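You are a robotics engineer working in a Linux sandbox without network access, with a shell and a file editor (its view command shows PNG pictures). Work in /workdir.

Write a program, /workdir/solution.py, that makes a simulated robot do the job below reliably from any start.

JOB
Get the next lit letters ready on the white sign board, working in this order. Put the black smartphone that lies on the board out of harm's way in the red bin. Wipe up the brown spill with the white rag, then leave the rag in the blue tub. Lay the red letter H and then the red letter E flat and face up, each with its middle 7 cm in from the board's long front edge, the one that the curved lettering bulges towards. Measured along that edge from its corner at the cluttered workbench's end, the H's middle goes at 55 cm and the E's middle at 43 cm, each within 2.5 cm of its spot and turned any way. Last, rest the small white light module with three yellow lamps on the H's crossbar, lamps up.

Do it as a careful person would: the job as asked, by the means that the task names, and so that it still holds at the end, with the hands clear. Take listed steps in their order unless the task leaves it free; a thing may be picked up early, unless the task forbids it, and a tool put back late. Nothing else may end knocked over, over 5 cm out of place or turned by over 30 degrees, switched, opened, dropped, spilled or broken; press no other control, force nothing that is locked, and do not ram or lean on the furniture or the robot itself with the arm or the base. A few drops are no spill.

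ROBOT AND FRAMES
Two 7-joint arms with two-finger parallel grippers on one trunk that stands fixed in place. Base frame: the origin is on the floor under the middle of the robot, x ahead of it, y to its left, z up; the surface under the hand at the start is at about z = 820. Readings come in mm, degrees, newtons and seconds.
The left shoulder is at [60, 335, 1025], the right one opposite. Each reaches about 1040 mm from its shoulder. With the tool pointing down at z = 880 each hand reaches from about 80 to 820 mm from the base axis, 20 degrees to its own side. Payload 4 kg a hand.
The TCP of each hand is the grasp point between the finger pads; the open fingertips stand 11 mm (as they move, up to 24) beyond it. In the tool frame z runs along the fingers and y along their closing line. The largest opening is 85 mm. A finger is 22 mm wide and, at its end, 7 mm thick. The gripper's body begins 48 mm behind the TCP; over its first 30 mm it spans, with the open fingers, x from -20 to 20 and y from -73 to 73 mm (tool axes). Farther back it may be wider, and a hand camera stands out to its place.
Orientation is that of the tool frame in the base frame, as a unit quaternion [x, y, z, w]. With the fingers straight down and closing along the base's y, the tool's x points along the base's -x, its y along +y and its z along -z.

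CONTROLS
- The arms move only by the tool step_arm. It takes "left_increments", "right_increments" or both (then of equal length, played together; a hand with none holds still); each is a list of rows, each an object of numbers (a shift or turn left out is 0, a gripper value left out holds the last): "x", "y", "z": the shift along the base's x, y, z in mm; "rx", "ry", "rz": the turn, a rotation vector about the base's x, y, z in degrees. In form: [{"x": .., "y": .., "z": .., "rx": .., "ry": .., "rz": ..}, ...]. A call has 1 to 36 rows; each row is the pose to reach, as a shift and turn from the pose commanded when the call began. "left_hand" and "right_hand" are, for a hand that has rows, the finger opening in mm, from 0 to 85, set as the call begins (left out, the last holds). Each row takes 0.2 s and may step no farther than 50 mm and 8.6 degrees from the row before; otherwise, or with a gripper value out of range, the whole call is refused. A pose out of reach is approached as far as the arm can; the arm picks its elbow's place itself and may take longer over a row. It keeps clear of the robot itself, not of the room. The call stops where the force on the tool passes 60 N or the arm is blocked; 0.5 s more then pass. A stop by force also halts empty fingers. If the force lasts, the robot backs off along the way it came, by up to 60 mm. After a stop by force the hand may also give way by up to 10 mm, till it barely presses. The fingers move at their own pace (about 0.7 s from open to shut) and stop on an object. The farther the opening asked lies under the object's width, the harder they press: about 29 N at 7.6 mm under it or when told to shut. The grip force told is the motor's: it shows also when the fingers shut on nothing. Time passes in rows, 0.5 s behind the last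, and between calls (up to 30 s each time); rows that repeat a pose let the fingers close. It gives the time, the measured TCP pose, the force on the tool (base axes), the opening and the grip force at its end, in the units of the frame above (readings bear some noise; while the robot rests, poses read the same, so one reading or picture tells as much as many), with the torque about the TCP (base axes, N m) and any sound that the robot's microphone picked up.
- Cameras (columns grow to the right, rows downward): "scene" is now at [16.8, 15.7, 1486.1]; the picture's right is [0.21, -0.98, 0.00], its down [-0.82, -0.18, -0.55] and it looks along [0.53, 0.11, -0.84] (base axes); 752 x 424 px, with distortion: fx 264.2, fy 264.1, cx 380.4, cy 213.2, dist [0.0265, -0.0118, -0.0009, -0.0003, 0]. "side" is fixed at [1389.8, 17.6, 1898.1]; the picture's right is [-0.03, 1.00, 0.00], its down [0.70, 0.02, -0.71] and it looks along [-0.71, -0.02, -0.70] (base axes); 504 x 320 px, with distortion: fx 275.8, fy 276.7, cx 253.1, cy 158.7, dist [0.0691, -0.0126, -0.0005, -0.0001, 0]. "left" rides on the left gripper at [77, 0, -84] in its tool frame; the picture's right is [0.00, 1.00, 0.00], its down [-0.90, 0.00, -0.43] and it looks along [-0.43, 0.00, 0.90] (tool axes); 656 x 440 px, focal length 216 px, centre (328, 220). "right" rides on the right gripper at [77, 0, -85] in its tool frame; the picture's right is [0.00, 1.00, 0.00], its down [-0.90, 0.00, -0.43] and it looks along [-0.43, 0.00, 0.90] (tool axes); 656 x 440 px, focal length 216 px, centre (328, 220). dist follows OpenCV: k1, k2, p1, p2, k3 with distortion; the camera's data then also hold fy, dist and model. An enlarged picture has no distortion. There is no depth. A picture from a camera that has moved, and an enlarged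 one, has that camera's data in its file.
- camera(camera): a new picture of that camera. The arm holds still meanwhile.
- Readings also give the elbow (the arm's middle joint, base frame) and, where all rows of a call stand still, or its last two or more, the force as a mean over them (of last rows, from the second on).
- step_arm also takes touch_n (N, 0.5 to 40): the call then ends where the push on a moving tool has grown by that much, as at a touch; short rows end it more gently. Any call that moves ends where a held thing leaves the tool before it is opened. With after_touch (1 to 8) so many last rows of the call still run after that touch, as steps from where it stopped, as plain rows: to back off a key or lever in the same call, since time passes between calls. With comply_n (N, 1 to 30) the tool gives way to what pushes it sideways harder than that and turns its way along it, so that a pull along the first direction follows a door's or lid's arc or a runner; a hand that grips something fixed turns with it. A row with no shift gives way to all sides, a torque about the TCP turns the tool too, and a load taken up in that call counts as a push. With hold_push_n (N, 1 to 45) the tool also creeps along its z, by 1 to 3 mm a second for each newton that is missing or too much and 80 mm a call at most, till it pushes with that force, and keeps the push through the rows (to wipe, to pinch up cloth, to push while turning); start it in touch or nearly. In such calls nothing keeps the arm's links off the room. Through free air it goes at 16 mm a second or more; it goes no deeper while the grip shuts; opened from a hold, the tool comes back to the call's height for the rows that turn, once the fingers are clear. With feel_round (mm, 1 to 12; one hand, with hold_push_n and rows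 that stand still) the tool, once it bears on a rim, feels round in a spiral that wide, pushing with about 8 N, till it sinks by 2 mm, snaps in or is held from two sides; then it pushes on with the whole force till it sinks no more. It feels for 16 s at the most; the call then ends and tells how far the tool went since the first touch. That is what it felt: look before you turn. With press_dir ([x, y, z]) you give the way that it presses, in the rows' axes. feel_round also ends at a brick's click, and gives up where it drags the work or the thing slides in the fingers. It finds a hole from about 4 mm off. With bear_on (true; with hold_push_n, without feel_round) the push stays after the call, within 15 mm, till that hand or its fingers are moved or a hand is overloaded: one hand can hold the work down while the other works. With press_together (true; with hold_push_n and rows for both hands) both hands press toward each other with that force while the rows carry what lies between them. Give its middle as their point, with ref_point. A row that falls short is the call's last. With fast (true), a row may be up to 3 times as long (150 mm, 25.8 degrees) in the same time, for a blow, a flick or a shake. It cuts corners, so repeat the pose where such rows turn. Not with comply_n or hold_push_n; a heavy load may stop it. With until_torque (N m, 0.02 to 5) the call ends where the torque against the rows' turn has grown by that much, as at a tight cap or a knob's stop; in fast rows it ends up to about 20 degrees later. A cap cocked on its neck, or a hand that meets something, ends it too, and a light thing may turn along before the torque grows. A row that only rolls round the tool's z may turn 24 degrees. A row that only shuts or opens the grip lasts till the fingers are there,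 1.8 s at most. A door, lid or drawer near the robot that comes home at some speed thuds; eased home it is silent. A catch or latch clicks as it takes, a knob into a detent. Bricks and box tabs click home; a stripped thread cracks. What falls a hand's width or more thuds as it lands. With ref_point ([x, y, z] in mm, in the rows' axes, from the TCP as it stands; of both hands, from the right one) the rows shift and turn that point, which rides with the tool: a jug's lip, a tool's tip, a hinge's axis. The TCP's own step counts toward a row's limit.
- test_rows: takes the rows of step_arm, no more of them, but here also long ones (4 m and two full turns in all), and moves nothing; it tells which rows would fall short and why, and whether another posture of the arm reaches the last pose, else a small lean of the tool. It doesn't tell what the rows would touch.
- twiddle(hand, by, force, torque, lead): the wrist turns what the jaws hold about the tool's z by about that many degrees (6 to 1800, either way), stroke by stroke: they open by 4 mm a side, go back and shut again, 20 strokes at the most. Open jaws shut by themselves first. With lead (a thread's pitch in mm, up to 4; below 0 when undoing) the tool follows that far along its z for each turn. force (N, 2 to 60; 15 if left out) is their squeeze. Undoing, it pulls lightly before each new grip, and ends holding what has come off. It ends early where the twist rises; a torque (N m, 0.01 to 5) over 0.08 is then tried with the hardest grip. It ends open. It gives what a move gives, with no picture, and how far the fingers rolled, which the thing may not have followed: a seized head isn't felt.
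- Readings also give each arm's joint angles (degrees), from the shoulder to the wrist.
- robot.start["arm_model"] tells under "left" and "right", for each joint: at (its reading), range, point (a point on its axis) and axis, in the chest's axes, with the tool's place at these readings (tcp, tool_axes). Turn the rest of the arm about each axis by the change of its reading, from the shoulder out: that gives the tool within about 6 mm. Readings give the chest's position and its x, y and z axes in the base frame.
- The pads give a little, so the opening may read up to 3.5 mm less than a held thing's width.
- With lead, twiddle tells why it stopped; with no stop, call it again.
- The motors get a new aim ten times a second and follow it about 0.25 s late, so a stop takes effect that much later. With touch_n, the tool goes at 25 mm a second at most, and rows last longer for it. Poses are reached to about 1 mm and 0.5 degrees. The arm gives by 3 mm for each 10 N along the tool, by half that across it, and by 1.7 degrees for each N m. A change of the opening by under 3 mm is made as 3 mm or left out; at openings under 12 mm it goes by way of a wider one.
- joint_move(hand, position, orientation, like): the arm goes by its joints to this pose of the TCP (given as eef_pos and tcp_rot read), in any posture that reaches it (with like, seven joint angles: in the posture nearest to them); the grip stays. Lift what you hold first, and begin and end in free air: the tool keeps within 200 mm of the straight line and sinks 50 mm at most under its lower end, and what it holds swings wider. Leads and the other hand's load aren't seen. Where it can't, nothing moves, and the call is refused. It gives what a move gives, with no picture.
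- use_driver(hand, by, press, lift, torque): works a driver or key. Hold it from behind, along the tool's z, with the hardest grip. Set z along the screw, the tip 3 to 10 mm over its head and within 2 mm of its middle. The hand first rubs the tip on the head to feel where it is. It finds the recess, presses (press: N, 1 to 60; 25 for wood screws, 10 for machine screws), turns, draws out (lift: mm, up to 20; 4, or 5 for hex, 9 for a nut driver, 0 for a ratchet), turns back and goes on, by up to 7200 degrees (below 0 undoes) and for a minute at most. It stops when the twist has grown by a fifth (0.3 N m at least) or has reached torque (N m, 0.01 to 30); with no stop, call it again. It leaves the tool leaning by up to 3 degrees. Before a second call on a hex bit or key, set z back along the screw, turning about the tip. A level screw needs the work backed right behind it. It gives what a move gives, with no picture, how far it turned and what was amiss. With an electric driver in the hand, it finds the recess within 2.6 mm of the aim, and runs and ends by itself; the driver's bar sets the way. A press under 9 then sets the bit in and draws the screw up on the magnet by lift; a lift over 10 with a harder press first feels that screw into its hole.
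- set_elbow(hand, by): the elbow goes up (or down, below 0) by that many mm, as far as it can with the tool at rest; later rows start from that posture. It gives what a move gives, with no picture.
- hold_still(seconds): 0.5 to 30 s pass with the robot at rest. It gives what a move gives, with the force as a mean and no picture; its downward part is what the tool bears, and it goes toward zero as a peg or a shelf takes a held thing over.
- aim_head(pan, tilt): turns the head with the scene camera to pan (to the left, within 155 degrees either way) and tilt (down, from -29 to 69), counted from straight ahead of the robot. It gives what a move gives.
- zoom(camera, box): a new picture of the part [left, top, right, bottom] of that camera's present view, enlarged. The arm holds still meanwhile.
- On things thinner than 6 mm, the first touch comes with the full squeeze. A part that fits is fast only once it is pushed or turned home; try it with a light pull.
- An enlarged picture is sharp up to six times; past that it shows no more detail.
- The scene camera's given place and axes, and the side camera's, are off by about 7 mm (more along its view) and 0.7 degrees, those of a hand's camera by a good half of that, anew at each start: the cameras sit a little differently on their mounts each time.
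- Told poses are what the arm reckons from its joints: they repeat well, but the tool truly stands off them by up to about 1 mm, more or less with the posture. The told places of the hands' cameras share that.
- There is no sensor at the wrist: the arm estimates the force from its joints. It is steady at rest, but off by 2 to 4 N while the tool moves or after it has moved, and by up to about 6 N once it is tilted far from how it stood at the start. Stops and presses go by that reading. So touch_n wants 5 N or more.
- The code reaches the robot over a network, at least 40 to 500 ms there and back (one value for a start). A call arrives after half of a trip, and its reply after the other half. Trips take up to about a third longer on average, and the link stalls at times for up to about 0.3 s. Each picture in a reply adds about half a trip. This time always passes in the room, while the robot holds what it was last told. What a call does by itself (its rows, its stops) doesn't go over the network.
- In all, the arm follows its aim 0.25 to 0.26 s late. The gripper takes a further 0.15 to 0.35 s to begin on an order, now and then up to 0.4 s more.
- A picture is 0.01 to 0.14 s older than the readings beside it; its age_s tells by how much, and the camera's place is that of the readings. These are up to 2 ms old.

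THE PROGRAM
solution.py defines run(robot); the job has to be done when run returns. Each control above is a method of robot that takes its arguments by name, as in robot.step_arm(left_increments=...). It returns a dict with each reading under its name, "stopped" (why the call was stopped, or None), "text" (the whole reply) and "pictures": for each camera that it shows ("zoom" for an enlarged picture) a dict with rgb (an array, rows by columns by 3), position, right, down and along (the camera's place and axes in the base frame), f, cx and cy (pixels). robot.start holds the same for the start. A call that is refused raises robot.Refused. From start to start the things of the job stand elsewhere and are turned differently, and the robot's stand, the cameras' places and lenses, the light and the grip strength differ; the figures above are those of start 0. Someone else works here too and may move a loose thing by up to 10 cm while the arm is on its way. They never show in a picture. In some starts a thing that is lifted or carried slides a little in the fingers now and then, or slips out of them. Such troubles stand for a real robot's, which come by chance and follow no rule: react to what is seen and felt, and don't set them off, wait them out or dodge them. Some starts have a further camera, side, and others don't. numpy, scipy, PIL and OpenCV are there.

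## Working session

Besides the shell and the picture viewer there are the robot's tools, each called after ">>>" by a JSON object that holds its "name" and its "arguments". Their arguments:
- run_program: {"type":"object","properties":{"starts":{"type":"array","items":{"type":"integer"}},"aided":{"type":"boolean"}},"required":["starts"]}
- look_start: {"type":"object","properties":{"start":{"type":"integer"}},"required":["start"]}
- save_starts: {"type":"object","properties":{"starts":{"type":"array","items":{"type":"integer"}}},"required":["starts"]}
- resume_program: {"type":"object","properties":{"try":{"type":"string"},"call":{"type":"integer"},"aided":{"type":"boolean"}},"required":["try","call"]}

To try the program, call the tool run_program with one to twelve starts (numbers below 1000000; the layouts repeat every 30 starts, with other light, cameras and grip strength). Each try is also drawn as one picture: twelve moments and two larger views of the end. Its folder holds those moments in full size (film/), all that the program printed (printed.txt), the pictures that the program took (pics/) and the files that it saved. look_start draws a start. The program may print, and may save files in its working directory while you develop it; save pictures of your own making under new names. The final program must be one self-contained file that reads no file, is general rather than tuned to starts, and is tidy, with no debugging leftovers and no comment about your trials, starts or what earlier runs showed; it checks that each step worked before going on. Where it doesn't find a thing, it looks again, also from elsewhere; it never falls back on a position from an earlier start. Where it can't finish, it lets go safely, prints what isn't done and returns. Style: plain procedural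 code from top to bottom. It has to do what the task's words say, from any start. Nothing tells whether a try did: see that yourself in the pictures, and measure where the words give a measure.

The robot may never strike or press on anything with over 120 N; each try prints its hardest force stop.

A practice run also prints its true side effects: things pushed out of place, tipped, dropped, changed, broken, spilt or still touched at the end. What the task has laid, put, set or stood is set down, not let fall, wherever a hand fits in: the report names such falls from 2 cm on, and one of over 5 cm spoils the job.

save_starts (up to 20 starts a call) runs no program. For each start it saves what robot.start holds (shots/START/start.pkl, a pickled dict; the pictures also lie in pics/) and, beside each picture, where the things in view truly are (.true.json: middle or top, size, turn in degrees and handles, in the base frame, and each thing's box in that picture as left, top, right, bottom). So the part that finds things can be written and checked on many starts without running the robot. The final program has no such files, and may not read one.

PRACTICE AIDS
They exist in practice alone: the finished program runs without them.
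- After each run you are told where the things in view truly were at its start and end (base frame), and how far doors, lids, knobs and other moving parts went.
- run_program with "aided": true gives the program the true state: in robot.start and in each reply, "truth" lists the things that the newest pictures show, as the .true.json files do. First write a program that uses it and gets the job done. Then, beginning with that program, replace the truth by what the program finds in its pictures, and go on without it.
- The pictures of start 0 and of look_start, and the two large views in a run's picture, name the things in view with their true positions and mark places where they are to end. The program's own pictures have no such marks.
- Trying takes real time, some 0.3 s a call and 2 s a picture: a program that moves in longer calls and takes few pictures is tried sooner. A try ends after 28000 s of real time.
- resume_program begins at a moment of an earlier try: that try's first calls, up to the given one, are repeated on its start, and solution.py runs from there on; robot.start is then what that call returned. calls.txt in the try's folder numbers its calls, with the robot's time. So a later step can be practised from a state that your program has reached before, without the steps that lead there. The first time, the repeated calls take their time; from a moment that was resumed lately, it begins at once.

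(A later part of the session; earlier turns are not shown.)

>>> {"name": "run_program", "arguments": {"starts": [400,394,365,427,369], "aided": true}}

```text
start 400: the program ran to its end; ended at 330 s after 260 calls; force stops 0; side effects: none; picture: runs/028_start400/film.png
truly, at the start (base frame, mm): black smartphone middle [660.0, 557.0, 825.0], turned 120.0 degrees; parts bin middle [877.0, 750.0, 882.0], turned -20.0 degrees; white rag middle [505.0, 248.0, 827.0], its own corners [[437.0, 243.0, 822.0], [458.0, 218.0, 821.0], [540.0, 191.0, 821.0], [508.0, 189.0, 827.0]], 52% lying open; blue plastic tub middle [644.0, 319.0, 843.0], turned 96.0 degrees; red letter h middle [276.0, 733.0, 825.0], turned -90.0 degrees; sign board top [590.0, 300.0, 820.0], turned -90.0 degrees; red letter e middle [250.0, 526.0, 825.0], turned -90.0 degrees; light module middle [201.0, 454.0, 822.0], turned -44.0 degrees; blue backing liner middle [485.0, 10.0, 829.0], its own corners [[412.0, 21.0, 826.0], [830.0, 146.0, 823.0], [830.0, 146.0, 829.0], [411.0, 17.0, 822.0]], 99% lying open; self-adhesive light strip middle [484.0, 10.0, 829.0], its own corners [[452.0, 5.0, 821.0], [831.0, 145.0, 823.0], [831.0, 145.0, 829.0], [451.0, 1.0, 821.0]], 98% lying open; curled blue liner scrap middle [355.0, -19.0, 834.0], its own corners [[388.0, -92.0, 837.0], [385.0, 11.0, 829.0], [389.0, 13.0, 827.0], [388.0, -87.0, 837.0]], 66% lying open
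truly, at the end (base frame, mm): black smartphone middle [595.0, 575.0, 834.0], turned 86.0 degrees; parts bin middle [877.0, 750.0, 882.0], turned -20.0 degrees; white rag middle [505.0, 248.0, 827.0], its own corners [[437.0, 243.0, 822.0], [458.0, 218.0, 821.0], [540.0, 191.0, 821.0], [508.0, 189.0, 827.0]], 52% lying open; blue plastic tub middle [644.0, 319.0, 843.0], turned 96.0 degrees; red letter h middle [276.0, 733.0, 825.0], turned -90.0 degrees; sign board top [590.0, 300.0, 820.0], turned -90.0 degrees; red letter e middle [530.0, 592.0, 825.0], turned -135.0 degrees; light module middle [201.0, 454.0, 822.0], turned -44.0 degrees; black smartphone side button middle [572.0, 613.0, 839.0], slid to -0.0 (shut 0.0, open 1.0); silver foil pouch middle [906.0, 460.0, 823.0]
truly, parts that move: black smartphone side button slides from 0 (shut) to 1 (open) mm: -0 at the start, -0 to -0 on the way, -0 at the end
Trouble: the arm fell short (stopped in row 1 (left hand): the held thing left the tool; the commanded pose is now the measured one).
Trouble: the arm fell short (stopped in row 1 (left hand): the held thing left the tool; the commanded pose is now the measured one).
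s-LOST4 the hand finds no way to the phone the hand finds no way to the phone the hand finds no way to the phone the hand finds no way to the phone the phone has been moved the phone has been moved the phone has been moved
The job is done.

start 394: the program ran to its end; ended at 446 s after 211 calls; force stops 0; side effects: none; picture: runs/028_start394/film.png
truly, at the start (base frame, mm): black smartphone middle [697.0, 455.0, 825.0], turned -111.0 degrees; parts bin middle [511.0, 724.0, 883.0], turned -136.0 degrees; white rag middle [505.0, 298.0, 827.0], its own corners [[437.0, 293.0, 822.0], [458.0, 268.0, 821.0], [540.0, 241.0, 821.0], [508.0, 239.0, 827.0]], 52% lying open; blue plastic tub middle [656.0, 286.0, 843.0], turned -173.0 degrees; red letter h middle [267.0, 843.0, 825.0], turned -90.0 degrees; sign board top [590.0, 350.0, 820.0], turned -90.0 degrees; red letter e middle [240.0, 571.0, 825.0], turned -90.0 degrees; light module middle [391.0, 222.0, 822.0], turned -38.0 degrees; curled blue liner scrap middle [355.0, 31.0, 834.0], its own corners [[388.0, -42.0, 837.0], [385.0, 61.0, 829.0], [389.0, 63.0, 827.0], [388.0, -37.0, 837.0]], 66% lying open; blue backing liner middle [485.0, 60.0, 829.0], its own corners [[412.0, 71.0, 826.0], [830.0, 196.0, 823.0], [830.0, 196.0, 829.0], [411.0, 67.0, 822.0]], 99% lying open; self-adhesive light strip middle [484.0, 60.0, 829.0], its own corners [[452.0, 55.0, 821.0], [831.0, 195.0, 823.0], [831.0, 195.0, 829.0], [451.0, 50.0, 821.0]], 98% lying open
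truly, at the end (base frame, mm): black smartphone middle [694.0, 458.0, 825.0], turned -111.0 degrees; parts bin middle [511.0, 724.0, 883.0], turned -136.0 degrees; white rag middle [505.0, 298.0, 827.0], its own corners [[437.0, 293.0, 822.0], [458.0, 268.0, 821.0], [540.0, 241.0, 821.0], [508.0, 239.0, 827.0]], 52% lying open; blue plastic tub middle [656.0, 286.0, 843.0], turned -173.0 degrees; red letter h middle [267.0, 843.0, 825.0], turned -90.0 degrees; sign board top [590.0, 350.0, 820.0], turned -90.0 degrees; red letter e middle [311.0, 493.0, 826.0], turned -152.0 degrees; light module middle [391.0, 222.0, 822.0], turned -38.0 degrees; black smartphone side button middle [704.0, 414.0, 825.0], slid to -0.0 (shut 0.0, open 1.0); silver foil pouch middle [906.0, 510.0, 823.0]; light strip reel middle [859.0, 151.0, 826.0], turned -90.0 degrees
truly, parts that move: black smartphone side button slides from 0 (shut) to 1 (open) mm: -0 at the start, -0 to -0 on the way, -0 at the end
Trouble: the arm fell short (stopped in row 1 (left hand): the held thing left the tool; the commanded pose is now the measured one).
s9:16 d10:7 s9:10 d10:2 s9:10 d10:0 s9:10 d11:7 s9:16 d11:0 s9:11 d11:6 s9:11 d11:4 s9:15 d11:0
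The job is done.

start 365: the program ran to its end; ended at 162 s after 83 calls; force stops 0; side effects: phone was dropped, not set down; black smartphone was let fall 8 cm into its place; picture: runs/028_start365/film.png
truly, at the start (base frame, mm): black smartphone middle [680.0, 368.0, 825.0], turned -153.0 degrees; parts bin middle [698.0, 730.0, 883.0], turned -44.0 degrees; white rag middle [505.0, 148.0, 827.0], its own corners [[437.0, 143.0, 822.0], [458.0, 118.0, 821.0], [540.0, 91.0, 821.0], [508.0, 89.0, 827.0]], 52% lying open; blue plastic tub middle [670.0, 140.0, 843.0], turned -90.0 degrees; red letter h middle [279.0, 505.0, 825.0], turned -90.0 degrees; sign board top [590.0, 200.0, 820.0], turned -90.0 degrees; red letter e middle [251.0, 424.0, 825.0], turned -90.0 degrees; light module middle [238.0, 273.0, 822.0], turned 96.0 degrees; curled blue liner scrap middle [355.0, -119.0, 834.0], its own corners [[388.0, -192.0, 837.0], [385.0, -89.0, 829.0], [389.0, -87.0, 827.0], [388.0, -187.0, 837.0]], 66% lying open; self-adhesive light strip middle [484.0, -90.0, 829.0], its own corners [[452.0, -95.0, 821.0], [831.0, 45.0, 823.0], [831.0, 45.0, 829.0], [451.0, -100.0, 821.0]], 98% lying open; blue backing liner middle [485.0, -90.0, 829.0], its own corners [[412.0, -79.0, 826.0], [830.0, 46.0, 823.0], [830.0, 46.0, 829.0], [411.0, -83.0, 822.0]], 99% lying open
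truly, at the end (base frame, mm): black smartphone middle [598.0, 628.0, 825.0], turned -135.0 degrees; parts bin middle [706.0, 736.0, 883.0], turned -45.0 degrees; white rag middle [505.0, 148.0, 827.0], its own corners [[437.0, 143.0, 822.0], [458.0, 118.0, 821.0], [540.0, 91.0, 821.0], [508.0, 89.0, 827.0]], 52% lying open; blue plastic tub middle [670.0, 140.0, 843.0], turned -90.0 degrees; red letter h middle [279.0, 505.0, 825.0], turned -90.0 degrees; sign board top [590.0, 200.0, 820.0], turned -90.0 degrees; red letter e middle [310.0, 831.0, 825.0], turned -120.0 degrees; light module middle [238.0, 273.0, 822.0], turned 96.0 degrees; black smartphone side button middle [589.0, 584.0, 825.0], slid to -0.0 (shut 0.0, open 1.0)
truly, parts that move: black smartphone side button slides from 0 (shut) to 1 (open) mm: -0 at the start, -0 to -0 on the way, -0 at the end
s-LOST8 the hand finds no way to the phone
The job is done.

start 427: the program ran to its end; ended at 323 s after 210 calls; force stops 0; side effects: none; picture: runs/028_start427/film.png
truly, at the start (base frame, mm): black smartphone middle [623.0, 336.0, 825.0], turned -114.0 degrees; parts bin middle [639.0, 766.0, 884.0], turned 150.0 degrees; white rag middle [505.0, 148.0, 827.0], its own corners [[437.0, 143.0, 822.0], [458.0, 118.0, 821.0], [540.0, 91.0, 821.0], [508.0, 89.0, 827.0]], 52% lying open; blue plastic tub middle [678.0, 163.0, 843.0], turned 100.0 degrees; red letter h middle [241.0, 632.0, 825.0], turned -90.0 degrees; sign board top [590.0, 200.0, 820.0], turned -90.0 degrees; red letter e middle [224.0, 427.0, 825.0], turned -90.0 degrees; light module middle [412.0, 304.0, 822.0], turned 73.0 degrees; curled blue liner scrap middle [355.0, -119.0, 834.0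], its own corners [[388.0, -192.0, 837.0], [385.0, -89.0, 829.0], [389.0, -87.0, 827.0], [388.0, -187.0, 837.0]], 66% lying open; self-adhesive light strip middle [484.0, -90.0, 829.0], its own corners [[452.0, -95.0, 821.0], [831.0, 45.0, 823.0], [831.0, 45.0, 829.0], [451.0, -100.0, 821.0]], 98% lying open; blue backing liner middle [485.0, -90.0, 829.0], its own corners [[412.0, -79.0, 826.0], [830.0, 46.0, 823.0], [830.0, 46.0, 829.0], [411.0, -83.0, 822.0]], 99% lying open
truly, at the end (base frame, mm): black smartphone middle [623.0, 336.0, 825.0], turned -114.0 degrees; parts bin middle [639.0, 766.0, 884.0], turned 150.0 degrees; white rag middle [505.0, 148.0, 827.0], its own corners [[437.0, 143.0, 822.0], [458.0, 118.0, 821.0], [540.0, 91.0, 821.0], [508.0, 89.0, 827.0]], 52% lying open; blue plastic tub middle [678.0, 163.0, 843.0], turned 100.0 degrees; red letter h middle [241.0, 632.0, 825.0], turned -90.0 degrees; sign board top [590.0, 200.0, 820.0], turned -90.0 degrees; red letter e middle [595.0, 430.0, 825.0], turned -104.0 degrees; light module middle [412.0, 304.0, 822.0], turned 73.0 degrees; black smartphone side button middle [630.0, 291.0, 825.0], slid to -0.0 (shut 0.0, open 1.0); silver foil pouch middle [906.0, 360.0, 823.0]; light strip reel middle [859.0, 1.0, 826.0], turned -90.0 degrees
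truly, parts that move: black smartphone side button slides from 0 (shut) to 1 (open) mm: -0 at the start, -0 to -0 on the way, -0 at the end
Trouble: the arm fell short (stopped in row 1 (left hand): the held thing left the tool; the commanded pose is now the measured one).
Trouble: the arm fell short (stopped in row 1 (left hand): the held thing left the tool; the commanded pose is now the measured one).
s4:10 d6:1 s4:12 d6:2 s4:14 d7:2 a finger came down on the phone or on something beside it s5:13 d6:4 s4:11 d6:6 s4:12 d6:2 s4:11 d6:2
The job is done.

start 369: the program ran to its end; ended at 371 s after 202 calls; force stops 0; side effects: black smartphone was let fall 5 cm into its place; picture: runs/028_start369/film.png
truly, at the start (base frame, mm): black smartphone middle [648.0, 576.0, 825.0], turned 102.0 degrees; parts bin middle [696.0, 845.0, 883.0], turned -22.0 degrees; white rag middle [505.0, 298.0, 827.0], its own corners [[437.0, 293.0, 822.0], [458.0, 268.0, 821.0], [540.0, 241.0, 821.0], [508.0, 239.0, 827.0]], 52% lying open; blue plastic tub middle [670.0, 290.0, 843.0], turned -90.0 degrees; red letter h middle [243.0, 647.0, 825.0], turned -90.0 degrees; sign board top [590.0, 350.0, 820.0], turned -90.0 degrees; red letter e middle [221.0, 414.0, 825.0], turned -90.0 degrees; light module middle [272.0, 548.0, 822.0], turned -29.0 degrees; blue backing liner middle [485.0, 60.0, 829.0], its own corners [[412.0, 71.0, 826.0], [830.0, 196.0, 823.0], [830.0, 196.0, 829.0], [411.0, 67.0, 822.0]], 99% lying open; self-adhesive light strip middle [484.0, 60.0, 829.0], its own corners [[452.0, 55.0, 821.0], [831.0, 195.0, 823.0], [831.0, 195.0, 829.0], [451.0, 50.0, 821.0]], 98% lying open; curled blue liner scrap middle [355.0, 31.0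, 834.0], its own corners [[388.0, -42.0, 837.0], [385.0, 61.0, 829.0], [389.0, 63.0, 827.0], [388.0, -37.0, 837.0]], 66% lying open
truly, at the end (base frame, mm): black smartphone middle [511.0, 571.0, 835.0], turned 171.0 degrees; parts bin middle [696.0, 845.0, 883.0], turned -22.0 degrees; white rag middle [505.0, 298.0, 827.0], its own corners [[437.0, 293.0, 822.0], [458.0, 268.0, 821.0], [540.0, 241.0, 821.0], [508.0, 239.0, 827.0]], 52% lying open; blue plastic tub middle [670.0, 290.0, 843.0], turned -90.0 degrees; red letter h middle [243.0, 647.0, 825.0], turned -90.0 degrees; sign board top [590.0, 350.0, 820.0], turned -90.0 degrees; red letter e middle [507.0, 568.0, 825.0], turned -14.0 degrees; light module middle [272.0, 548.0, 822.0], turned -29.0 degrees; black smartphone side button middle [470.0, 552.0, 835.0], slid to -0.0 (shut 0.0, open 1.0)
truly, parts that move: black smartphone side button slides from 0 (shut) to 1 (open) mm: -0 at the start, -0 to -0 on the way, -0 at the end
Trouble: the E is no longer in the fingers.
s6:12 d8:6 s-LOST4 s6:11 d8:2 s6:11 d8:6 s6:11 d7:1 s6:11 d7:2 s6:11 d-LOST4 the phone has been moved
The job is done.
```

```bash
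cd /workdir; grep -h -B3 "fell short" runs/028_start*/log.txt | cut -c1-110; grep -B6 -A3 "module has been" runs/026_start427/log.txt | cut -c1-120;  grep -B4 "finger came" runs/028_start427/log.txt | cut -c1-110| head; grep "phone (" runs/028_start427/log.txt
```

```text
  #7 E [239 572   0] moved 1 [0.85, 0.41, 0.3] err -0.6 1.3 -0.3
  moved? E [-0.8  0.5  0.6] 0.93 0.94
E (0, 4.5, 0, 0, 56, 76, 0, 0) level 0.7
Trouble: the arm fell short (stopped in row 1 (left hand): the held thing left the tool; the commanded pose is
--
  #7 E [249 524  -1] moved 1 [0.87, 0.87, 0.41] err -0.8 -1.8 -0.6
  moved? E [-0.8  0.5  0.9] 0.93 0.94
E (0, 4.5, 0, 0, 56, 76, 0, 0) level 2.6
Trouble: the arm fell short (stopped in row 1 (left hand): the held thing left the tool; the commanded pose is
  #9 E [249 524   0] moved 0 [0.91, 0.91, 0.23] err -1.1 -1.8 0.0
  moved? E [-0.3  0.5  0.3] 0.94 0.94
E (0, 4.5, 0, 0, 56, 76, 0, 0) level 2.6
Trouble: the arm fell short (stopped in row 1 (left hand): the held thing left the tool; the commanded pose is
--
  #7 E [225 428   0] moved 1 [0.9, 0.9, 0.47] err 0.5 1.0 0.3
  moved? E [0.5 0.3 0.3] 0.94 0.95
E (0, 4.5, 0, 0, 56, 76, 0, -6) level 2.4
Trouble: the arm fell short (stopped in row 1 (left hand): the held thing left the tool; the commanded pose is
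  #9 E [224 428   0] moved 0 [0.9, 0.9, 0.46] err 0.5 1.0 0.3
  moved? E [0.3 0.3 0. ] 0.94 0.95
E (0, 4.5, 0, 0, 56, 76, 0, -6) level 2.4
Trouble: the arm fell short (stopped in row 1 (left hand): the held thing left the tool; the commanded pose is
  #39 module [384 273  13] moved 0 [0.85, 0.29, 0.28] err 1.6 1.1 0.1
  #39 H [251 143 130] moved 1 [0.9, 0.55, 0.36] err 0.8 1.7 -0.3
  #40 module [384 273  13] moved 0 [0.83, 0.28, 0.28] err 1.8 1.1 0.1
  moved? module [0.2 0.  0. ] 0.82 0.83
module (0, 0, 0, 0, 15, 36, 0, 0) level -0.0
  moved? module [ 2.8 22.6  0. ] 0.0 0.0
Trouble: the module has been moved.
  #43 H [251 142 130] moved 1 [0.92, 0.6, 0.36] err 1.3 1.4 0.0
  #44 E [251  22 319] moved 0 [0.93, 0.56, 0.37] err 0.9 1.0 -0.6
  #45 module [375 201  12] moved 73 [0.82, 0.28, 0.28] err 1.9 0.6 -0.1
phone (-3, 0, 0, 0, 74, 85, 0, 0) level -0.1
phone (-3, 0, 0, 0, 74, 85, 0, -6) level 0.0
phone (-3, 0, 0, 0, 74, 85, 0, 0) level 0.4
phone (-3, 0, 0, 0, 74, 85, 0, -10) level 4.4
phone (-3, 0, 0, 0, 74, 85, 0, -10) level 0.1
phone (-3, 0, 0, 0, 74, 85, 0, 0) level 0.1
phone (-3, 0, 0, 0, 74, 85, 0, -6) level 0.2
phone (-3, 0, 0, 0, 74, 85, 0, -4) level 0.2
```

```bash
cd /workdir/dev; ls; cat build.py; cat parts/a_head.py
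```

```text
base.py
binmeas.py
build.py
calib.py
col.py
data.py
ed.py
exp1.py
exp2.py
geo.py
grid.py
lay.py
m1.png
m2.png
maps.pkl
mc.py
meas2.py
mkresume.py
mont.py
parts
parts_old
parts_v1
res.py
show.py
summ.py
t2.py
t3.py
t4.py
tail.py
tp.py
tv.out
tv.py
tw.py
import sys,glob
src=''.join(open(f).read() for f in sorted(glob.glob('/workdir/dev/parts/[a-e]_*.py')))
if len(sys.argv)>1 and sys.argv[1]=='dev':
    src+='\n'+open('/workdir/dev/tail.py').read()+'\n'+'\n'.join(sys.argv[2:])+'\n'
else:
    src=''.join(l for l in src.splitlines(True) if '#DEV' not in l)
open('/workdir/solution.py','w').write(src)
print(len(src.splitlines()),'lines')
"""Tidy the sign board and lay out the letters H and E and the light module, with the left arm and its camera.

Lengths are in mm and angles in degrees, in the base frame.
A place is (x, y, yaw) on the board. A pose of the tool is (x, y, z, yaw, pitch, roll): yaw is the heading of the
camera's side of the hand, and with pitch and roll 0 the fingers point straight down.
A step that goes wrong raises RuntimeError; the hand is then freed and the step is tried anew.
"""
from collections import namedtuple
from functools import cache, partial

import cv2
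import numpy as np
from scipy.optimize import least_squares
from scipy.spatial import cKDTree
from scipy.spatial.transform import Rotation

BOARD_Z = 820.0
BOARD_SIZE = (1400.0, 950.0)
SPOTS = {"H": (550.0, 70.0), "E": (430.0, 70.0)}

SHOULDER = np.array([60.0, 335.0, 1025.0])
WRIST_TO_TCP = 309.5
WRIST_REACH = (250.0, 729.0)
CLEARANCE = 15.0
ELBOW_ROOM = 65.0
RIGHT_HAND_ASIDE = (400, -560, 1200)
SURVEY = [(330, 720, 1090, 90, 10, 0), (430, 540, 1090, 75, 5, 0), (540, 520, 1180, 20, 35, 0),
          (520, 350, 1120, 0, 10, 0), (330, 320, 1000, 0, 0, 0), (380, 300, 1060, -90, 0, 0),
          (330, -60, 1150, -100, 30, 0)]

# Each thing is a set of upright blocks: middle x, y, half length, half width, corner radius, bottom, top.
# Its x axis runs along its long side. "marks" are the blocks that bear its colour, if not all do; "foot" scales the
# outline at the board; "turns" is the period of the outline; "least" is the merit from which it counts as seen;
# "hover" gives the heights from which it is looked at as the hand comes down on it.
SHAPES = {
    "phone": dict(colour="black", turns=180, foot=1.0, least=0.65, leeway=5, hover=(130, 30),
                  blocks=[(0, 0, 77, 37, 11, 1, 9)], marks=[(0, 0, 74.5, 35.5, 11, 1, 9)]),
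    "tub": dict(colour="blue", turns=10, foot=0.8, least=0.5, leeway=12, blocks=[(0, 0, 69, 69, 69, 0, 47)]),
    "bin": dict(colour="red", turns=360, spin=45, foot=0.955, least=0.6, leeway=9, hover=(50,), blocks=[
        (0, 0, 115, 74, 3, 0, 4), (113, 0, 2, 74, 0, 0, 68), (-113, 0, 2, 74, 0, 0, 125), (-105, 0, 6, 70, 0, 100, 110),
        (0, 72, 115, 2, 0, 0, 125), (0, -72, 115, 2, 0, 0, 125), (113, 69, 2, 5, 0, 0, 125),
        (113, -69, 2, 5, 0, 0, 125)]),
    "H": dict(colour="red", turns=180, foot=1.0, least=0.62, leeway=4, hover=(85, 25), blocks=[
        (0, 25, 50, 10, 0, 0, 10), (0, -25, 50, 10, 0, 0, 10), (0, 0, 10, 35, 0, 0, 10)]),
    "E": dict(colour="red", turns=360, foot=1.0, least=0.72, leeway=4, hover=(85, 25), blocks=[
        (0, 22, 50, 10.5, 0, 0, 10), (40, 0, 10, 32.5, 0, 0, 10), (-40, 0, 10, 32.5, 0, 0, 10),
        (0, 4.5, 10, 28, 0, 0, 10)]),
    "module": dict(colour="yellow", turns=180, foot=1.0, least=0.27, leeway=4, hover=(70, 25), blocks=[(0, 0, 22, 7.5, 0, 0, 5)],
                   marks=[(x, 0, 4, 4, 4, 5, 6) for x in (-13, 0, 13)]),
    "rag": dict(colour="cloth", turns=10, foot=1.0, least=0.27, leeway=15, hover=(125, 50), blocks=[(0, 0, 50, 50, 50, 0, 25)],
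                marks=[(0, 0, 52, 52, 52, 5, 12)]),
}

# Where the fingertips take a thing, in its own axes: the tool's yaw and pitch there, the width between the fingers,
# how far they open beforehand, and how much less sure this hold is than the best one.
Grip = namedtuple("Grip", "x y z yaw width opening drawback pitch", defaults=(0, 0))
GRIPS = {
    "phone": [Grip(-3, 0, 0, 0, 74, 85)],
    "bin": [Grip(x, y, 103, 0, 4, 30, abs(x) / 40) for x in (-70, -35, 0, 35, 70) for y in (-72, 72)],
    "H": [Grip(0, 0, 0, 0, 70, 85), Grip(0, 0, 0, 90, 20, 44, 3)]
    + [Grip(x, y, 0, 0, 20, 36, 6) for x in (-28, 28) for y in (-25, 25)],
    "E": [Grip(0, 4.5, 0, 0, 56, 76), Grip(0, -8, 0, 90, 20, 33, 3), Grip(40, -10, 0, 90, 20, 33, 6),
          Grip(-40, -10, 0, 90, 20, 33, 6)],
    "module": [Grip(0, 0, 0, 0, 15, 36), Grip(0, 0, 0, 90, 44, 62, 4)],
    "rag": [Grip(0, 0, 0, yaw, 7, 60) for yaw in range(0, 180, 30)],
}

world = {}


# ---------------------------------------------------------------- geometry

def unit(angle):
    return np.array([np.cos(np.radians(angle)), np.sin(np.radians(angle))])


def heading(vector):
    return np.degrees(np.arctan2(vector[1], vector[0]))


def wrap(angle, period=360):
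    return (angle + period / 2) % period - period / 2


def turned(xy, angle):
    c, s = unit(angle)
    return np.asarray(xy, float) @ np.array([[c, s], [-s, c]])


def apart(a, b):
    return np.hypot(a[0] - b[0], a[1] - b[1])


def ramp(value, low, high):
    return np.clip((value - low) / (high - low), 0, 1)


def height_of(name):
    return max(block[6] for block in SHAPES[name]["blocks"])


def hull_points(name, block):
    """Points round the bottom and the top of one block of a thing, in the thing's own axes."""
    x, y, half_x, half_y, radius, bottom, top = block
    angles = np.radians(np.arange(7.5, 360, 15) if radius > 3 else np.arange(45, 360, 90))
    out = np.stack([np.cos(angles), np.sin(angles)], 1)
    ring = (x, y) + np.sign(out) * (half_x - radius, half_y - radius) + radius * out
    scales = np.interp([bottom, top], [0, height_of(name)], [SHAPES[name]["foot"], 1])
    return np.vstack([np.c_[ring * s, np.full(len(ring), BOARD_Z + z)] for s, z in zip(scales, (bottom, top))])


def placed(points, place):
    return np.c_[turned(points[:, :2], place[2]) + place[:2], points[:, 2:]]


def top_points(name, place):
    """Points all over the upper faces of a thing that stands at that place."""
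    points = []
    for x, y, half_x, half_y, radius, _, top in SHAPES[name]["blocks"]:
        lines = [np.linspace(-half, half, int(half / 3) + 2) for half in (half_x, half_y)]
        face = np.stack(np.meshgrid(*lines), -1).reshape(-1, 2)
        beyond = np.maximum(np.abs(face) - (half_x - radius, half_y - radius), 0)
        face = face[np.linalg.norm(beyond, axis=1) <= radius + 1]
        points.append(np.c_[face + (x, y), np.full(len(face), BOARD_Z + top)])
    return placed(np.vstack(points), place)


def room_from(points, others):
    """How far each point lies from the nearest of the others, as seen from above."""
    return cKDTree(others[:, :2]).query(np.asarray(points)[..., :2])[0]


def distance_to(name, points):
    """How near a thing comes to any of these points."""
    return room_from(points, top_points(name, world["at"][name])).min()


def bearing(xy):
    return heading(xy[:2] - SHOULDER[:2])


def attitude(pose):
    return Rotation.from_euler("ZYX", [pose[3], -pose[4], 180 + pose[5]], degrees=True)


def pose_of(position, rotation):
    yaw, pitch, roll = rotation.as_euler("ZYX", degrees=True)
    return np.array([*position, yaw, -pitch, wrap(roll - 180)])


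def raised(pose, by):
    return pose + (0, 0, by, 0, 0, 0)


def leaning(pose, pivot=0.0):
    """The pose, tilted about a point that far behind the TCP by just as much as the arm needs, and that angle."""
    angles = np.array(sorted(np.arange(-20, 50, 0.5), key=abs))
    tilts = Rotation.from_rotvec(np.outer(angles, [*unit(bearing(pose) - 90), 0]), degrees=True)
    fingers = attitude(pose).apply([0, 0, 1])
    positions = pose[:3] + pivot * (tilts.apply(fingers) - fingers)
    stretch = np.linalg.norm(positions - WRIST_TO_TCP * tilts.apply(fingers) - SHOULDER, axis=1)
    for i in np.nonzero((stretch > WRIST_REACH[0]) & (stretch < WRIST_REACH[1]))[0]:
        return pose_of(positions[i], tilts[i] * attitude(pose)), abs(angles[i])
    return pose, np.inf


# ---------------------------------------------------------------- the hand

def tool_pose():
    return pose_of(world["now"]["left_eef_pos"], Rotation.from_quat(world["now"]["left_tcp_rot"]))


def tip(opening):
    """How far the fingertips stand beyond the TCP."""
    return np.interp(opening, (0, 15, 30, 50, 60, 74, 85), (24, 24.4, 23.8, 21.2, 19, 15.2, 11))


def grip_pose(place, grip, level=0.0):
    """The pose at which the fingers hold a thing that lies at that place, that high above the board."""
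    z = BOARD_Z + level + grip.z + 11 * abs(unit(grip.pitch)[1])
    pose = np.array([*(place[:2] + turned((grip.x, grip.y), place[2])), z, place[2] + grip.yaw, grip.pitch, 0])
    pose[:3] -= attitude(pose).apply([0, 0, tip(grip.width)])
    return pose


def hand_boxes(opening):
    """Boxes (low and high corner, in the tool's axes) round the fingers, their links, knuckles, camera and wrist."""
    half, end, wide = opening / 2, tip(opening), 63 + opening / 8.5
    return np.array([[(-11, half, -40), (11, half + 7, end)], [(-11, -half - 7, -40), (11, -half, end)],
                     [(-14, half, -40), (14, half + 26, end - 34)], [(-14, -half - 26, -40), (14, -half, end - 34)],
                     [(-20, -wide, -90), (20, wide, -35)], [(35, -22, -150), (106, 22, -75)],
                     [(-65, -45, -310), (45, 45, -100)]])


def load_box(name, grip):
    """A box in the tool's axes round a thing that is held with that grip."""
    if name == "rag":
        return np.array([[(-50, -50, 10), (50, 50, 65)]])
    pose = grip_pose(np.zeros(3), grip)
    points = np.vstack([hull_points(name, block) for block in SHAPES[name]["blocks"]])
    points = attitude(pose).inv().apply(points - pose[:3])
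    return np.array([[points.min(0), points.max(0)]])


def present_boxes():
    hand = hand_boxes(world["now"]["left_opening"])
    return np.vstack([load_box(*world["held"]), hand]) if world["held"] else hand


def obstacles(*but):
    """Points on the tops of the clutter and of all things but the named ones."""
    return np.vstack([world["clutter"]] + [top_points(name, at) for name, at in world["at"].items() if name not in but])


def gap(pose, boxes, points):
    """The least distance between boxes that ride on the tool and the points."""
    points = points[np.abs(points[:, :2] - pose[:2]).max(1) < 200]
    local = attitude(pose).inv().apply(points - pose[:3]) if len(points) else points
    outside = np.maximum(boxes[:, :1] - local, local - boxes[:, 1:])
    return np.linalg.norm(np.maximum(outside, 0), axis=2).min(initial=50)
```

```bash
cd /workdir/dev; cat parts/b_vision.py
```

```text
# ---------------------------------------------------------------- pictures

def unhidden(picture, pose, boxes):
    """The part of a hand camera picture that the boxes, which ride on the tool, do not hide."""
    valid = np.ones(picture["rgb"].shape[:2], np.uint8)
    for box in boxes:
        corners = attitude(pose).apply(np.stack(np.meshgrid(*box.T), -1).reshape(-1, 3)) + pose[:3]
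        cv2.fillConvexPoly(valid, cv2.convexHull(project(picture, corners).astype(np.int32)), 0)
    valid[320:] = 0
    return cv2.erode(valid, np.ones((15, 15))).astype(np.float32)


def prepare(picture, valid):
    """Split a hand camera picture into soft colour maps, judged against the white of the board."""
    rgb = picture["rgb"].astype(np.float32)
    clear = rgb[valid > 0]
    lightness = clear.min(1)
    white = np.median(clear[lightness > 0.6 * np.percentile(lightness, 90)], axis=0)
    r, g, b = np.moveaxis(cv2.GaussianBlur(rgb, (0, 0), 0.8) / white.astype(np.float32) + 0.04, 2, 0)
    redness, warmth = np.log(r / g), np.log((r + g) / (2 * b))
    brown = ramp(np.log(g / b), 0.2, 0.35) * ramp(redness, 0.08, 0.16)
    red = ramp(redness, 0.2, 0.45) * (1 - brown)
    blue = ramp(cv2.GaussianBlur(warmth, (0, 0), 1.5), -0.05, -0.12) * ramp(g, 0.7, 0.5)
    solid = np.maximum(ramp(g, 0.55, 0.35), red)
    tint = cv2.GaussianBlur(np.clip(warmth, -0.06, 0.12) * (1 - solid) * valid, (0, 0), 1.5)
    coarse = cv2.resize((128 + 1000 * tint[:250]).astype(np.uint8), None, fx=0.1, fy=0.1, interpolation=cv2.INTER_AREA)
    backdrop = cv2.medianBlur(cv2.copyMakeBorder(coarse, 15, 34, 15, 15, cv2.BORDER_REFLECT), 31)[15:-15, 15:-15]
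    tint -= (cv2.resize(backdrop.astype(np.float32), tint.shape[::-1]) - 127.5) / 1000
    return dict(
        picture, valid=valid, solid=solid, red=red, brown=brown, blue=blue, warmth=warmth, light=g, tint=tint,
        black=cv2.morphologyEx(solid, cv2.MORPH_CLOSE, np.ones((5, 5))),
        yellow=ramp(warmth, 0.1, 0.3) * ramp(redness, 0.2, 0.1) * (1 - solid),
        cloth=ramp(tint, 0.01, 0.03) * (1 - solid))


def camera_of(picture, mount=None):
    """Place and axes (right, down, along as columns) of the camera, with the error of its mount taken out."""
    mount = world["mount"] if mount is None else mount
    axes = np.array([picture["right"], picture["down"], picture["along"]], float).T
    return picture["position"] + axes @ mount[:3], axes @ Rotation.from_rotvec(mount[3:], degrees=True).as_matrix()


def project(picture, points):
    position, axes = camera_of(picture)
    seen = (points - position) @ axes
    pixels = picture["f"] * seen[..., :2] / np.maximum(seen[..., 2:], 1e-3) + (picture["cx"], picture["cy"]) - 0.5
    return np.clip(pixels, -1e4, 1e4)


def on_board(picture, pixels, mount=None):
    position, axes = camera_of(picture, mount)
    rays = np.c_[(pixels + 0.5 - (picture["cx"], picture["cy"])) / picture["f"], np.ones(len(pixels))] @ axes.T
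    return (position + rays * (BOARD_Z - position[2]) / rays[:, 2:])[:, :2]


def grid_over(low, high, step):
    """Points of a map of the board whose columns run along x and whose rows run along y."""
    return np.stack(np.meshgrid(np.arange(low[0], high[0], step), np.arange(low[1], high[1], step)), -1)


def top_view(picture, layers, grid, height=0.0):
    """The named colour maps as seen from straight above, on the level of that height; 0 where nothing is seen."""
    points = np.dstack([grid, np.full(grid.shape[:2], BOARD_Z + height)])
    pixels = project(picture, points).astype(np.float32)
    return [cv2.remap(picture[layer] * picture["valid"], pixels, None, cv2.INTER_LINEAR) for layer in layers]


def fused_view(pictures, layer, grid, height=0.0):
    """The mean of a colour map over several pictures, in which the nearer ones count more, and where it is known."""
    total, weights = 0, 0
    for picture in pictures:
        colour, valid = top_view(picture, (layer, "valid"), grid, height)
        position = camera_of(picture)[0]
        weight = (((grid - position[:2]) ** 2).sum(2) / 1e5 + (position[2] - BOARD_Z) ** 2 / 1e5) ** -2
        total, weights = total + weight * colour, weights + weight * valid
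    return (total / np.maximum(weights, 1e-9)).astype(np.float32), weights > 0


def match_lettering(first, second, step, reach):
    """Pairs of grid indices at which two top views show the same bit of lettering."""
    (image_a, mask_a), (image_b, mask_b) = first, second
    corners = cv2.goodFeaturesToTrack(image_a, 60, 0.05, 14, mask=mask_a & mask_b, blockSize=15)
    half, search = 16, int(reach / step)
    wide = half + search
    pairs = []
    for u, v in [] if corners is None else corners[:, 0].astype(int):
        if min(u, v) < wide or v + wide >= image_a.shape[0] or u + wide >= image_a.shape[1]:
            continue
        score = cv2.matchTemplate(image_b[v - wide:v + wide + 1, u - wide:u + wide + 1],
                                  image_a[v - half:v + half + 1, u - half:u + half + 1], cv2.TM_CCOEFF_NORMED)
        _, best, _, (c, r) = cv2.minMaxLoc(score)
        if best > 0.7 and 0 < min(c, r) and max(c, r) < 2 * search:
            before, after = np.array([score[r, c - 1], score[r - 1, c]]), np.array([score[r, c + 1], score[r + 1, c]])
            fine = 0.5 * (before - after) / (before + after - 2 * best - 1e-9)
            pairs.append([(u, v), np.array([u + c, v + r]) - search + fine])
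    return np.array(pairs, float).reshape(-1, 2, 2)


def calibrate(pictures):
    """Find how the camera truly sits on the hand: the lettering must lie at the same place in all pictures."""
    step, low = 1.25, np.array([100.0, -300.0])
    grid = grid_over(low, (1000, 1000), step)
    world["mount"] = np.zeros(6)
    for reach in (20, 5):
        views = []
        for picture in pictures:
            paper = cv2.morphologyEx(1 - picture["solid"], cv2.MORPH_CLOSE, np.ones((5, 5))) > 0.5
            flat = cv2.erode((paper & (np.abs(cv2.blur(picture["warmth"], (7, 7))) < 0.05)).astype(np.float32), None)
            ink, usable = top_view(dict(picture, flat=flat), ("light", "flat"), grid)
            position = camera_of(picture)[0]
            usable = (usable > 0.9) & (np.linalg.norm(grid - position[:2], axis=2) < 1.2 * (position[2] - BOARD_Z))
            ink = (ink / (cv2.GaussianBlur(ink, (0, 0), 4) + 0.01) - 1) * usable
            views.append((cv2.GaussianBlur(ink, (0, 0), 1.2), cv2.erode(usable.astype(np.uint8), np.ones((25, 25)))))
        matches = []
        for i, first in enumerate(pictures):
            for j, second in enumerate(pictures[:i]):
                pairs = low + step * match_lettering(views[i], views[j], step, reach)
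                level = np.full(len(pairs), BOARD_Z)
                matches.append((first, project(first, np.c_[pairs[:, 0], level]),
                                second, project(second, np.c_[pairs[:, 1], level])))

        def misfit(mount):
            gaps = [(on_board(a, at_a, mount) - on_board(b, at_b, mount)).ravel() for a, at_a, b, at_b in matches]
            return np.concatenate(gaps + [mount / (10, 10, 16, 1.2, 1.2, 1.2)])

        result = least_squares(misfit, world["mount"], loss="soft_l1" if reach > 5 else "cauchy", f_scale=0.5)
        world["mount"] = result.x
        world["dbg"] = (views, matches, result)  #DEV
    return len(result.fun) > 60 and np.median(np.abs(result.fun)) < 1.0


def straight_line(points):
    """A point and the direction of the line on which most of the points lie, and how many these are."""
    count = len(points)
    best = np.zeros(count, bool)
    for i in range(0, count - count // 4, 3):
        across = turned(points[i + count // 4] - points[i], 90)
        near = np.abs((points - points[i]) @ across) < 2.5 * np.linalg.norm(across)
        best = near if near.sum() > best.sum() else best
    if best.sum() < 2:
        return np.zeros(2), np.zeros(2), 0
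    middle = points[best].mean(0)
    return middle, np.linalg.svd(points[best] - middle, full_matrices=False)[2][0], best.sum()


def find_board(pictures):
    """The corner of the board at the workbench's end and the heading of its front edge from there, or None."""
    grid = grid_over((20, -650), (500, 700), 1.5)
    light, known = fused_view(pictures, "light", grid)
    white = cv2.morphologyEx((light > 0.6).astype(np.uint8), cv2.MORPH_OPEN, np.ones((9, 9)))
    _, labels, stats, _ = cv2.connectedComponentsWithStats(white)
    if len(stats) < 2:
        return None
    board = labels == 1 + np.argmax(stats[1:, cv2.CC_STAT_AREA])
    rows, columns = np.nonzero(board.any(1))[0], board.argmax(1)
    rows = rows[known[rows, np.maximum(columns[rows] - 5, 0)]]
    front, along, on_front = straight_line(grid[rows, columns[rows]])
    columns, rows = np.nonzero(board.any(0))[0], board.argmax(0)
    columns = columns[known[np.maximum(rows[columns] - 5, 0), columns]]
    along = along * np.sign(along[1])
    side = grid[rows[columns], columns]
    depth = (side - front) @ turned(along, -90)
    end, inward, on_end = straight_line(side[(depth > 8) & (depth < 150)])
    if on_front < 200 or on_end < 40 or abs(inward @ along) > 0.5:
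        return None
    run = np.linalg.solve(np.c_[along, inward], end - front)[0]
    return np.array([*(front + run * along), heading(along)])


def board_point(along, inward):
    corner = world["board"]
    return corner[:2] + turned((along, -inward), corner[2])


def within_board(xy, margin=0.0):
    corner = world["board"]
    along, outward = np.moveaxis(turned(xy - corner[:2], -corner[2]), -1, 0)
    return (along > margin) & (along < BOARD_SIZE[0]) & (-outward > margin) & (-outward < BOARD_SIZE[1] - margin)


# ---------------------------------------------------------------- finding things

@cache
def looks_of(name):
    return [hull_points(name, block) for block in SHAPES[name].get("marks", SHAPES[name]["blocks"])]


def size_of(name):
    return np.abs(np.vstack(looks_of(name))[:, :2]).max()


def draw(outlines, low, step, shape):
    image = np.zeros(shape, np.uint8)
    for outline in outlines:
        corners = cv2.convexHull(np.round((outline - low) / step * 16).astype(np.int32))
        cv2.fillConvexPoly(image, corners, 255, cv2.LINE_AA, 4)
    return image.astype(np.float32) / 255


def shadows(parts, place, eye):
    """The outlines on the board's level that a thing's parts hide from the eye."""
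    points = [placed(part, place) - eye for part in parts]
    return [eye[:2] + p[:, :2] * (BOARD_Z - eye[2]) / np.minimum(p[:, 2:], -20) for p in points]


def ring_round(image, width):
    """A band round a drawn shape, with a thin gap that allows for blur."""
    distance = cv2.distanceTransform((image < 0.5).astype(np.uint8), cv2.DIST_L2, 3)
    return ((distance > 0.3 * width) & (distance <= 1.3 * width)).astype(np.float32)


def rough_places(name, pictures, low, high):
    """The few places in that region at which the thing's outline best fits its colour."""
    parts, size = looks_of(name), size_of(name)
    step = max(size / 15, 1.5)
    grid = grid_over(low, high, step)
    colour, _ = fused_view(pictures, SHAPES[name]["colour"], grid, parts[0][-1, 2] - BOARD_Z)
    half = int(1.6 * size / step)
    best, best_yaw = np.full(colour.shape, -1.0), np.zeros(colour.shape)
    for yaw in range(0, SHAPES[name]["turns"], 10):
        inside = draw([turned(part[:, :2], yaw) for part in parts], -half * step, step, (2 * half + 1,) * 2)
        ring = ring_round(inside, 2.5)
        score = cv2.filter2D(colour, -1, inside / inside.sum() - ring / ring.sum(), borderType=cv2.BORDER_CONSTANT)
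        best_yaw[score > best] = yaw
        best = np.maximum(best, score)
    best[~within_board(grid, -10)] = -1
    places = []
    while len(places) < 3 and best.max() > 0.15:
        peak = np.unravel_index(best.argmax(), best.shape)
        places.append(np.array([*grid[peak], best_yaw[peak]]))
        best[np.linalg.norm(grid - grid[peak], axis=2) < size] = -1
    return places


def views_of(name, pictures, place, least_seen):
    """Top views round a thing from the three pictures that show it best."""
    parts, size = looks_of(name), size_of(name)
    views = []
    for picture in pictures:
        eye = camera_of(picture)[0]
        outlines = shadows(parts, place, eye)
        low, high = np.vstack(outlines).min(0) - 0.7 * size, np.vstack(outlines).max(0) + 0.7 * size
        step = (high - low).max() / 200
        layers = (SHAPES[name]["colour"], "solid", "valid")
        colour, solid, valid = top_view(picture, layers, grid_over(low, high, step))
        inside = draw(outlines, low, step, valid.shape)
        seen = (inside * valid).sum() / inside.sum()
        if seen > least_seen:
            bare = valid - np.maximum(solid, colour)
            views.append(dict(weight=seen ** 4 / np.linalg.norm(eye - [*place[:2], BOARD_Z]) ** 2, eye=eye, low=low,
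                              step=step, colour=colour, valid=valid,
                              gain=cv2.GaussianBlur(colour - bare, (0, 0), 1.5) / inside.sum()))
    return sorted(views, key=lambda view: -view["weight"])[:3]


def outline_in(view, name, place):
    return draw(shadows(looks_of(name), place, view["eye"]), view["low"], view["step"], view["valid"].shape)


def merit_at(name, views, place):
    """How much more of its colour there is within a thing's outline at that place than round it."""
    merits = []
    for view in views:
        inside = outline_in(view, name, place)
        areas = (inside, ring_round(inside, size_of(name) / 7 / view["step"]))
        shares = [(area * view["colour"]).sum() / max((area * view["valid"]).sum(), 1) for area in areas]
        merits.append(shares[0] - shares[1])
    return np.average(merits, weights=[view["weight"] for view in views]) if views else 0.0


def fit_place(name, views, guess, spins=(0,)):
    """Shift and turn a thing, from the guess on, till its outline covers its colour in the views."""
    size = size_of(name)
    moves = np.vstack([np.eye(3), -np.eye(3)]) * (1, 1, 60 / size * (SHAPES[name]["turns"] > 10))
    moves = moves[moves.any(1)]
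    ends = []
    for spin in spins:
        place, stride = guess + (0, 0, spin), size / 12
        while stride > 0.15:
            trials = [place, *(place + stride * moves)]
            covers = [sum(view["weight"] * (outline_in(view, name, at) * view["gain"]).sum() for view in views)
                      for at in trials]
            place = trials[np.argmax(covers)]
            stride /= 1 if np.argmax(covers) else 2
        ends.append((max(covers), place))
    return max(ends, key=lambda end: end[0])[1]


def find(name, pictures, near=None, within=150.0):
    """The place of a thing in these pictures (anywhere on the board, or near a point), or None."""
    low, high = np.array([50, -300]), np.array([1150, 1150])
    if near is not None:
        low, high = np.maximum(near[:2] - within, low), np.minimum(near[:2] + within, high)
    spins = range(0, SHAPES[name]["turns"], SHAPES[name].get("spin", 180))
    best, most = None, SHAPES[name]["least"]
    world["merits"] = []  #DEV
    for place in rough_places(name, pictures, low, high):
        for _ in range(2):
            views = views_of(name, pictures, place, 0.5)
            place = fit_place(name, views, place, spins)
        merit = merit_at(name, views, place)
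        world["merits"] = sorted(world["merits"] + [round(float(merit), 2)])[::-1]  #DEV
        if merit > most:
            best, most = place, merit
    return best


def header_ahead(picture, place):
    """Whether the phone's top end, which has the coloured header on its screen, lies ahead along its x axis."""
    band = grid_over((54, -25), (68, 25), 2.0)
    ends = [top_view(picture, ("red", "valid"), turned(band, place[2] + turn) + place[:2], 9) for turn in (0, 180)]
    ahead, behind = [red.sum() / valid.sum() if valid.mean() > 0.3 else 0.3 for red, valid in ends]
    return ahead >= behind


def find_spill(pictures):
    """Points all over the largest brown patch on the board, or None."""
    grid = grid_over((100, -300), (1000, 1000), 2.0)
    brown = (fused_view(pictures, "brown", grid)[0] > 0.5) & within_board(grid, 10)
    brown = cv2.morphologyEx(brown.astype(np.uint8), cv2.MORPH_OPEN, np.ones((3, 3)))
    _, labels, stats, _ = cv2.connectedComponentsWithStats(brown)
    if len(stats) < 2 or stats[1:, cv2.CC_STAT_AREA].max() < 50:
        return None
    return grid[labels == 1 + np.argmax(stats[1:, cv2.CC_STAT_AREA])]


def find_clutter(pictures):
    """Points over whatever else lies on the board: there no picture shows its plain white."""
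    grid = grid_over((100, -300), (1150, 1150), 4.0)
    plain, known = np.zeros(grid.shape[:2], bool), np.zeros(grid.shape[:2], bool)
    for picture in pictures:
        bare = (np.abs(cv2.GaussianBlur(picture["warmth"], (0, 0), 1.5)) < 0.06) & (picture["solid"] < 0.5)
        bare, red, valid = top_view(dict(picture, bare=bare.astype(np.float32)), ("bare", "red", "valid"), grid)
        eye = camera_of(picture)[0]
        near = (valid > 0.99) & (red < 0.2) & (np.linalg.norm(grid - eye[:2], axis=2) < 1.6 * (eye[2] - BOARD_Z))
        plain, known = plain | near & (bare > 0.5), known | near
    covered = cv2.morphologyEx((known & ~plain).astype(np.uint8), cv2.MORPH_OPEN, np.ones((3, 3)))
    points = grid[(covered > 0) & within_board(grid, 10)]
    things = np.vstack([world["spill"]] + [top_points(name, at)[:, :2] for name, at in world["at"].items()])
    points = points[room_from(points, things) > 15]
    return np.c_[points, np.full(len(points), BOARD_Z + 15)]
```

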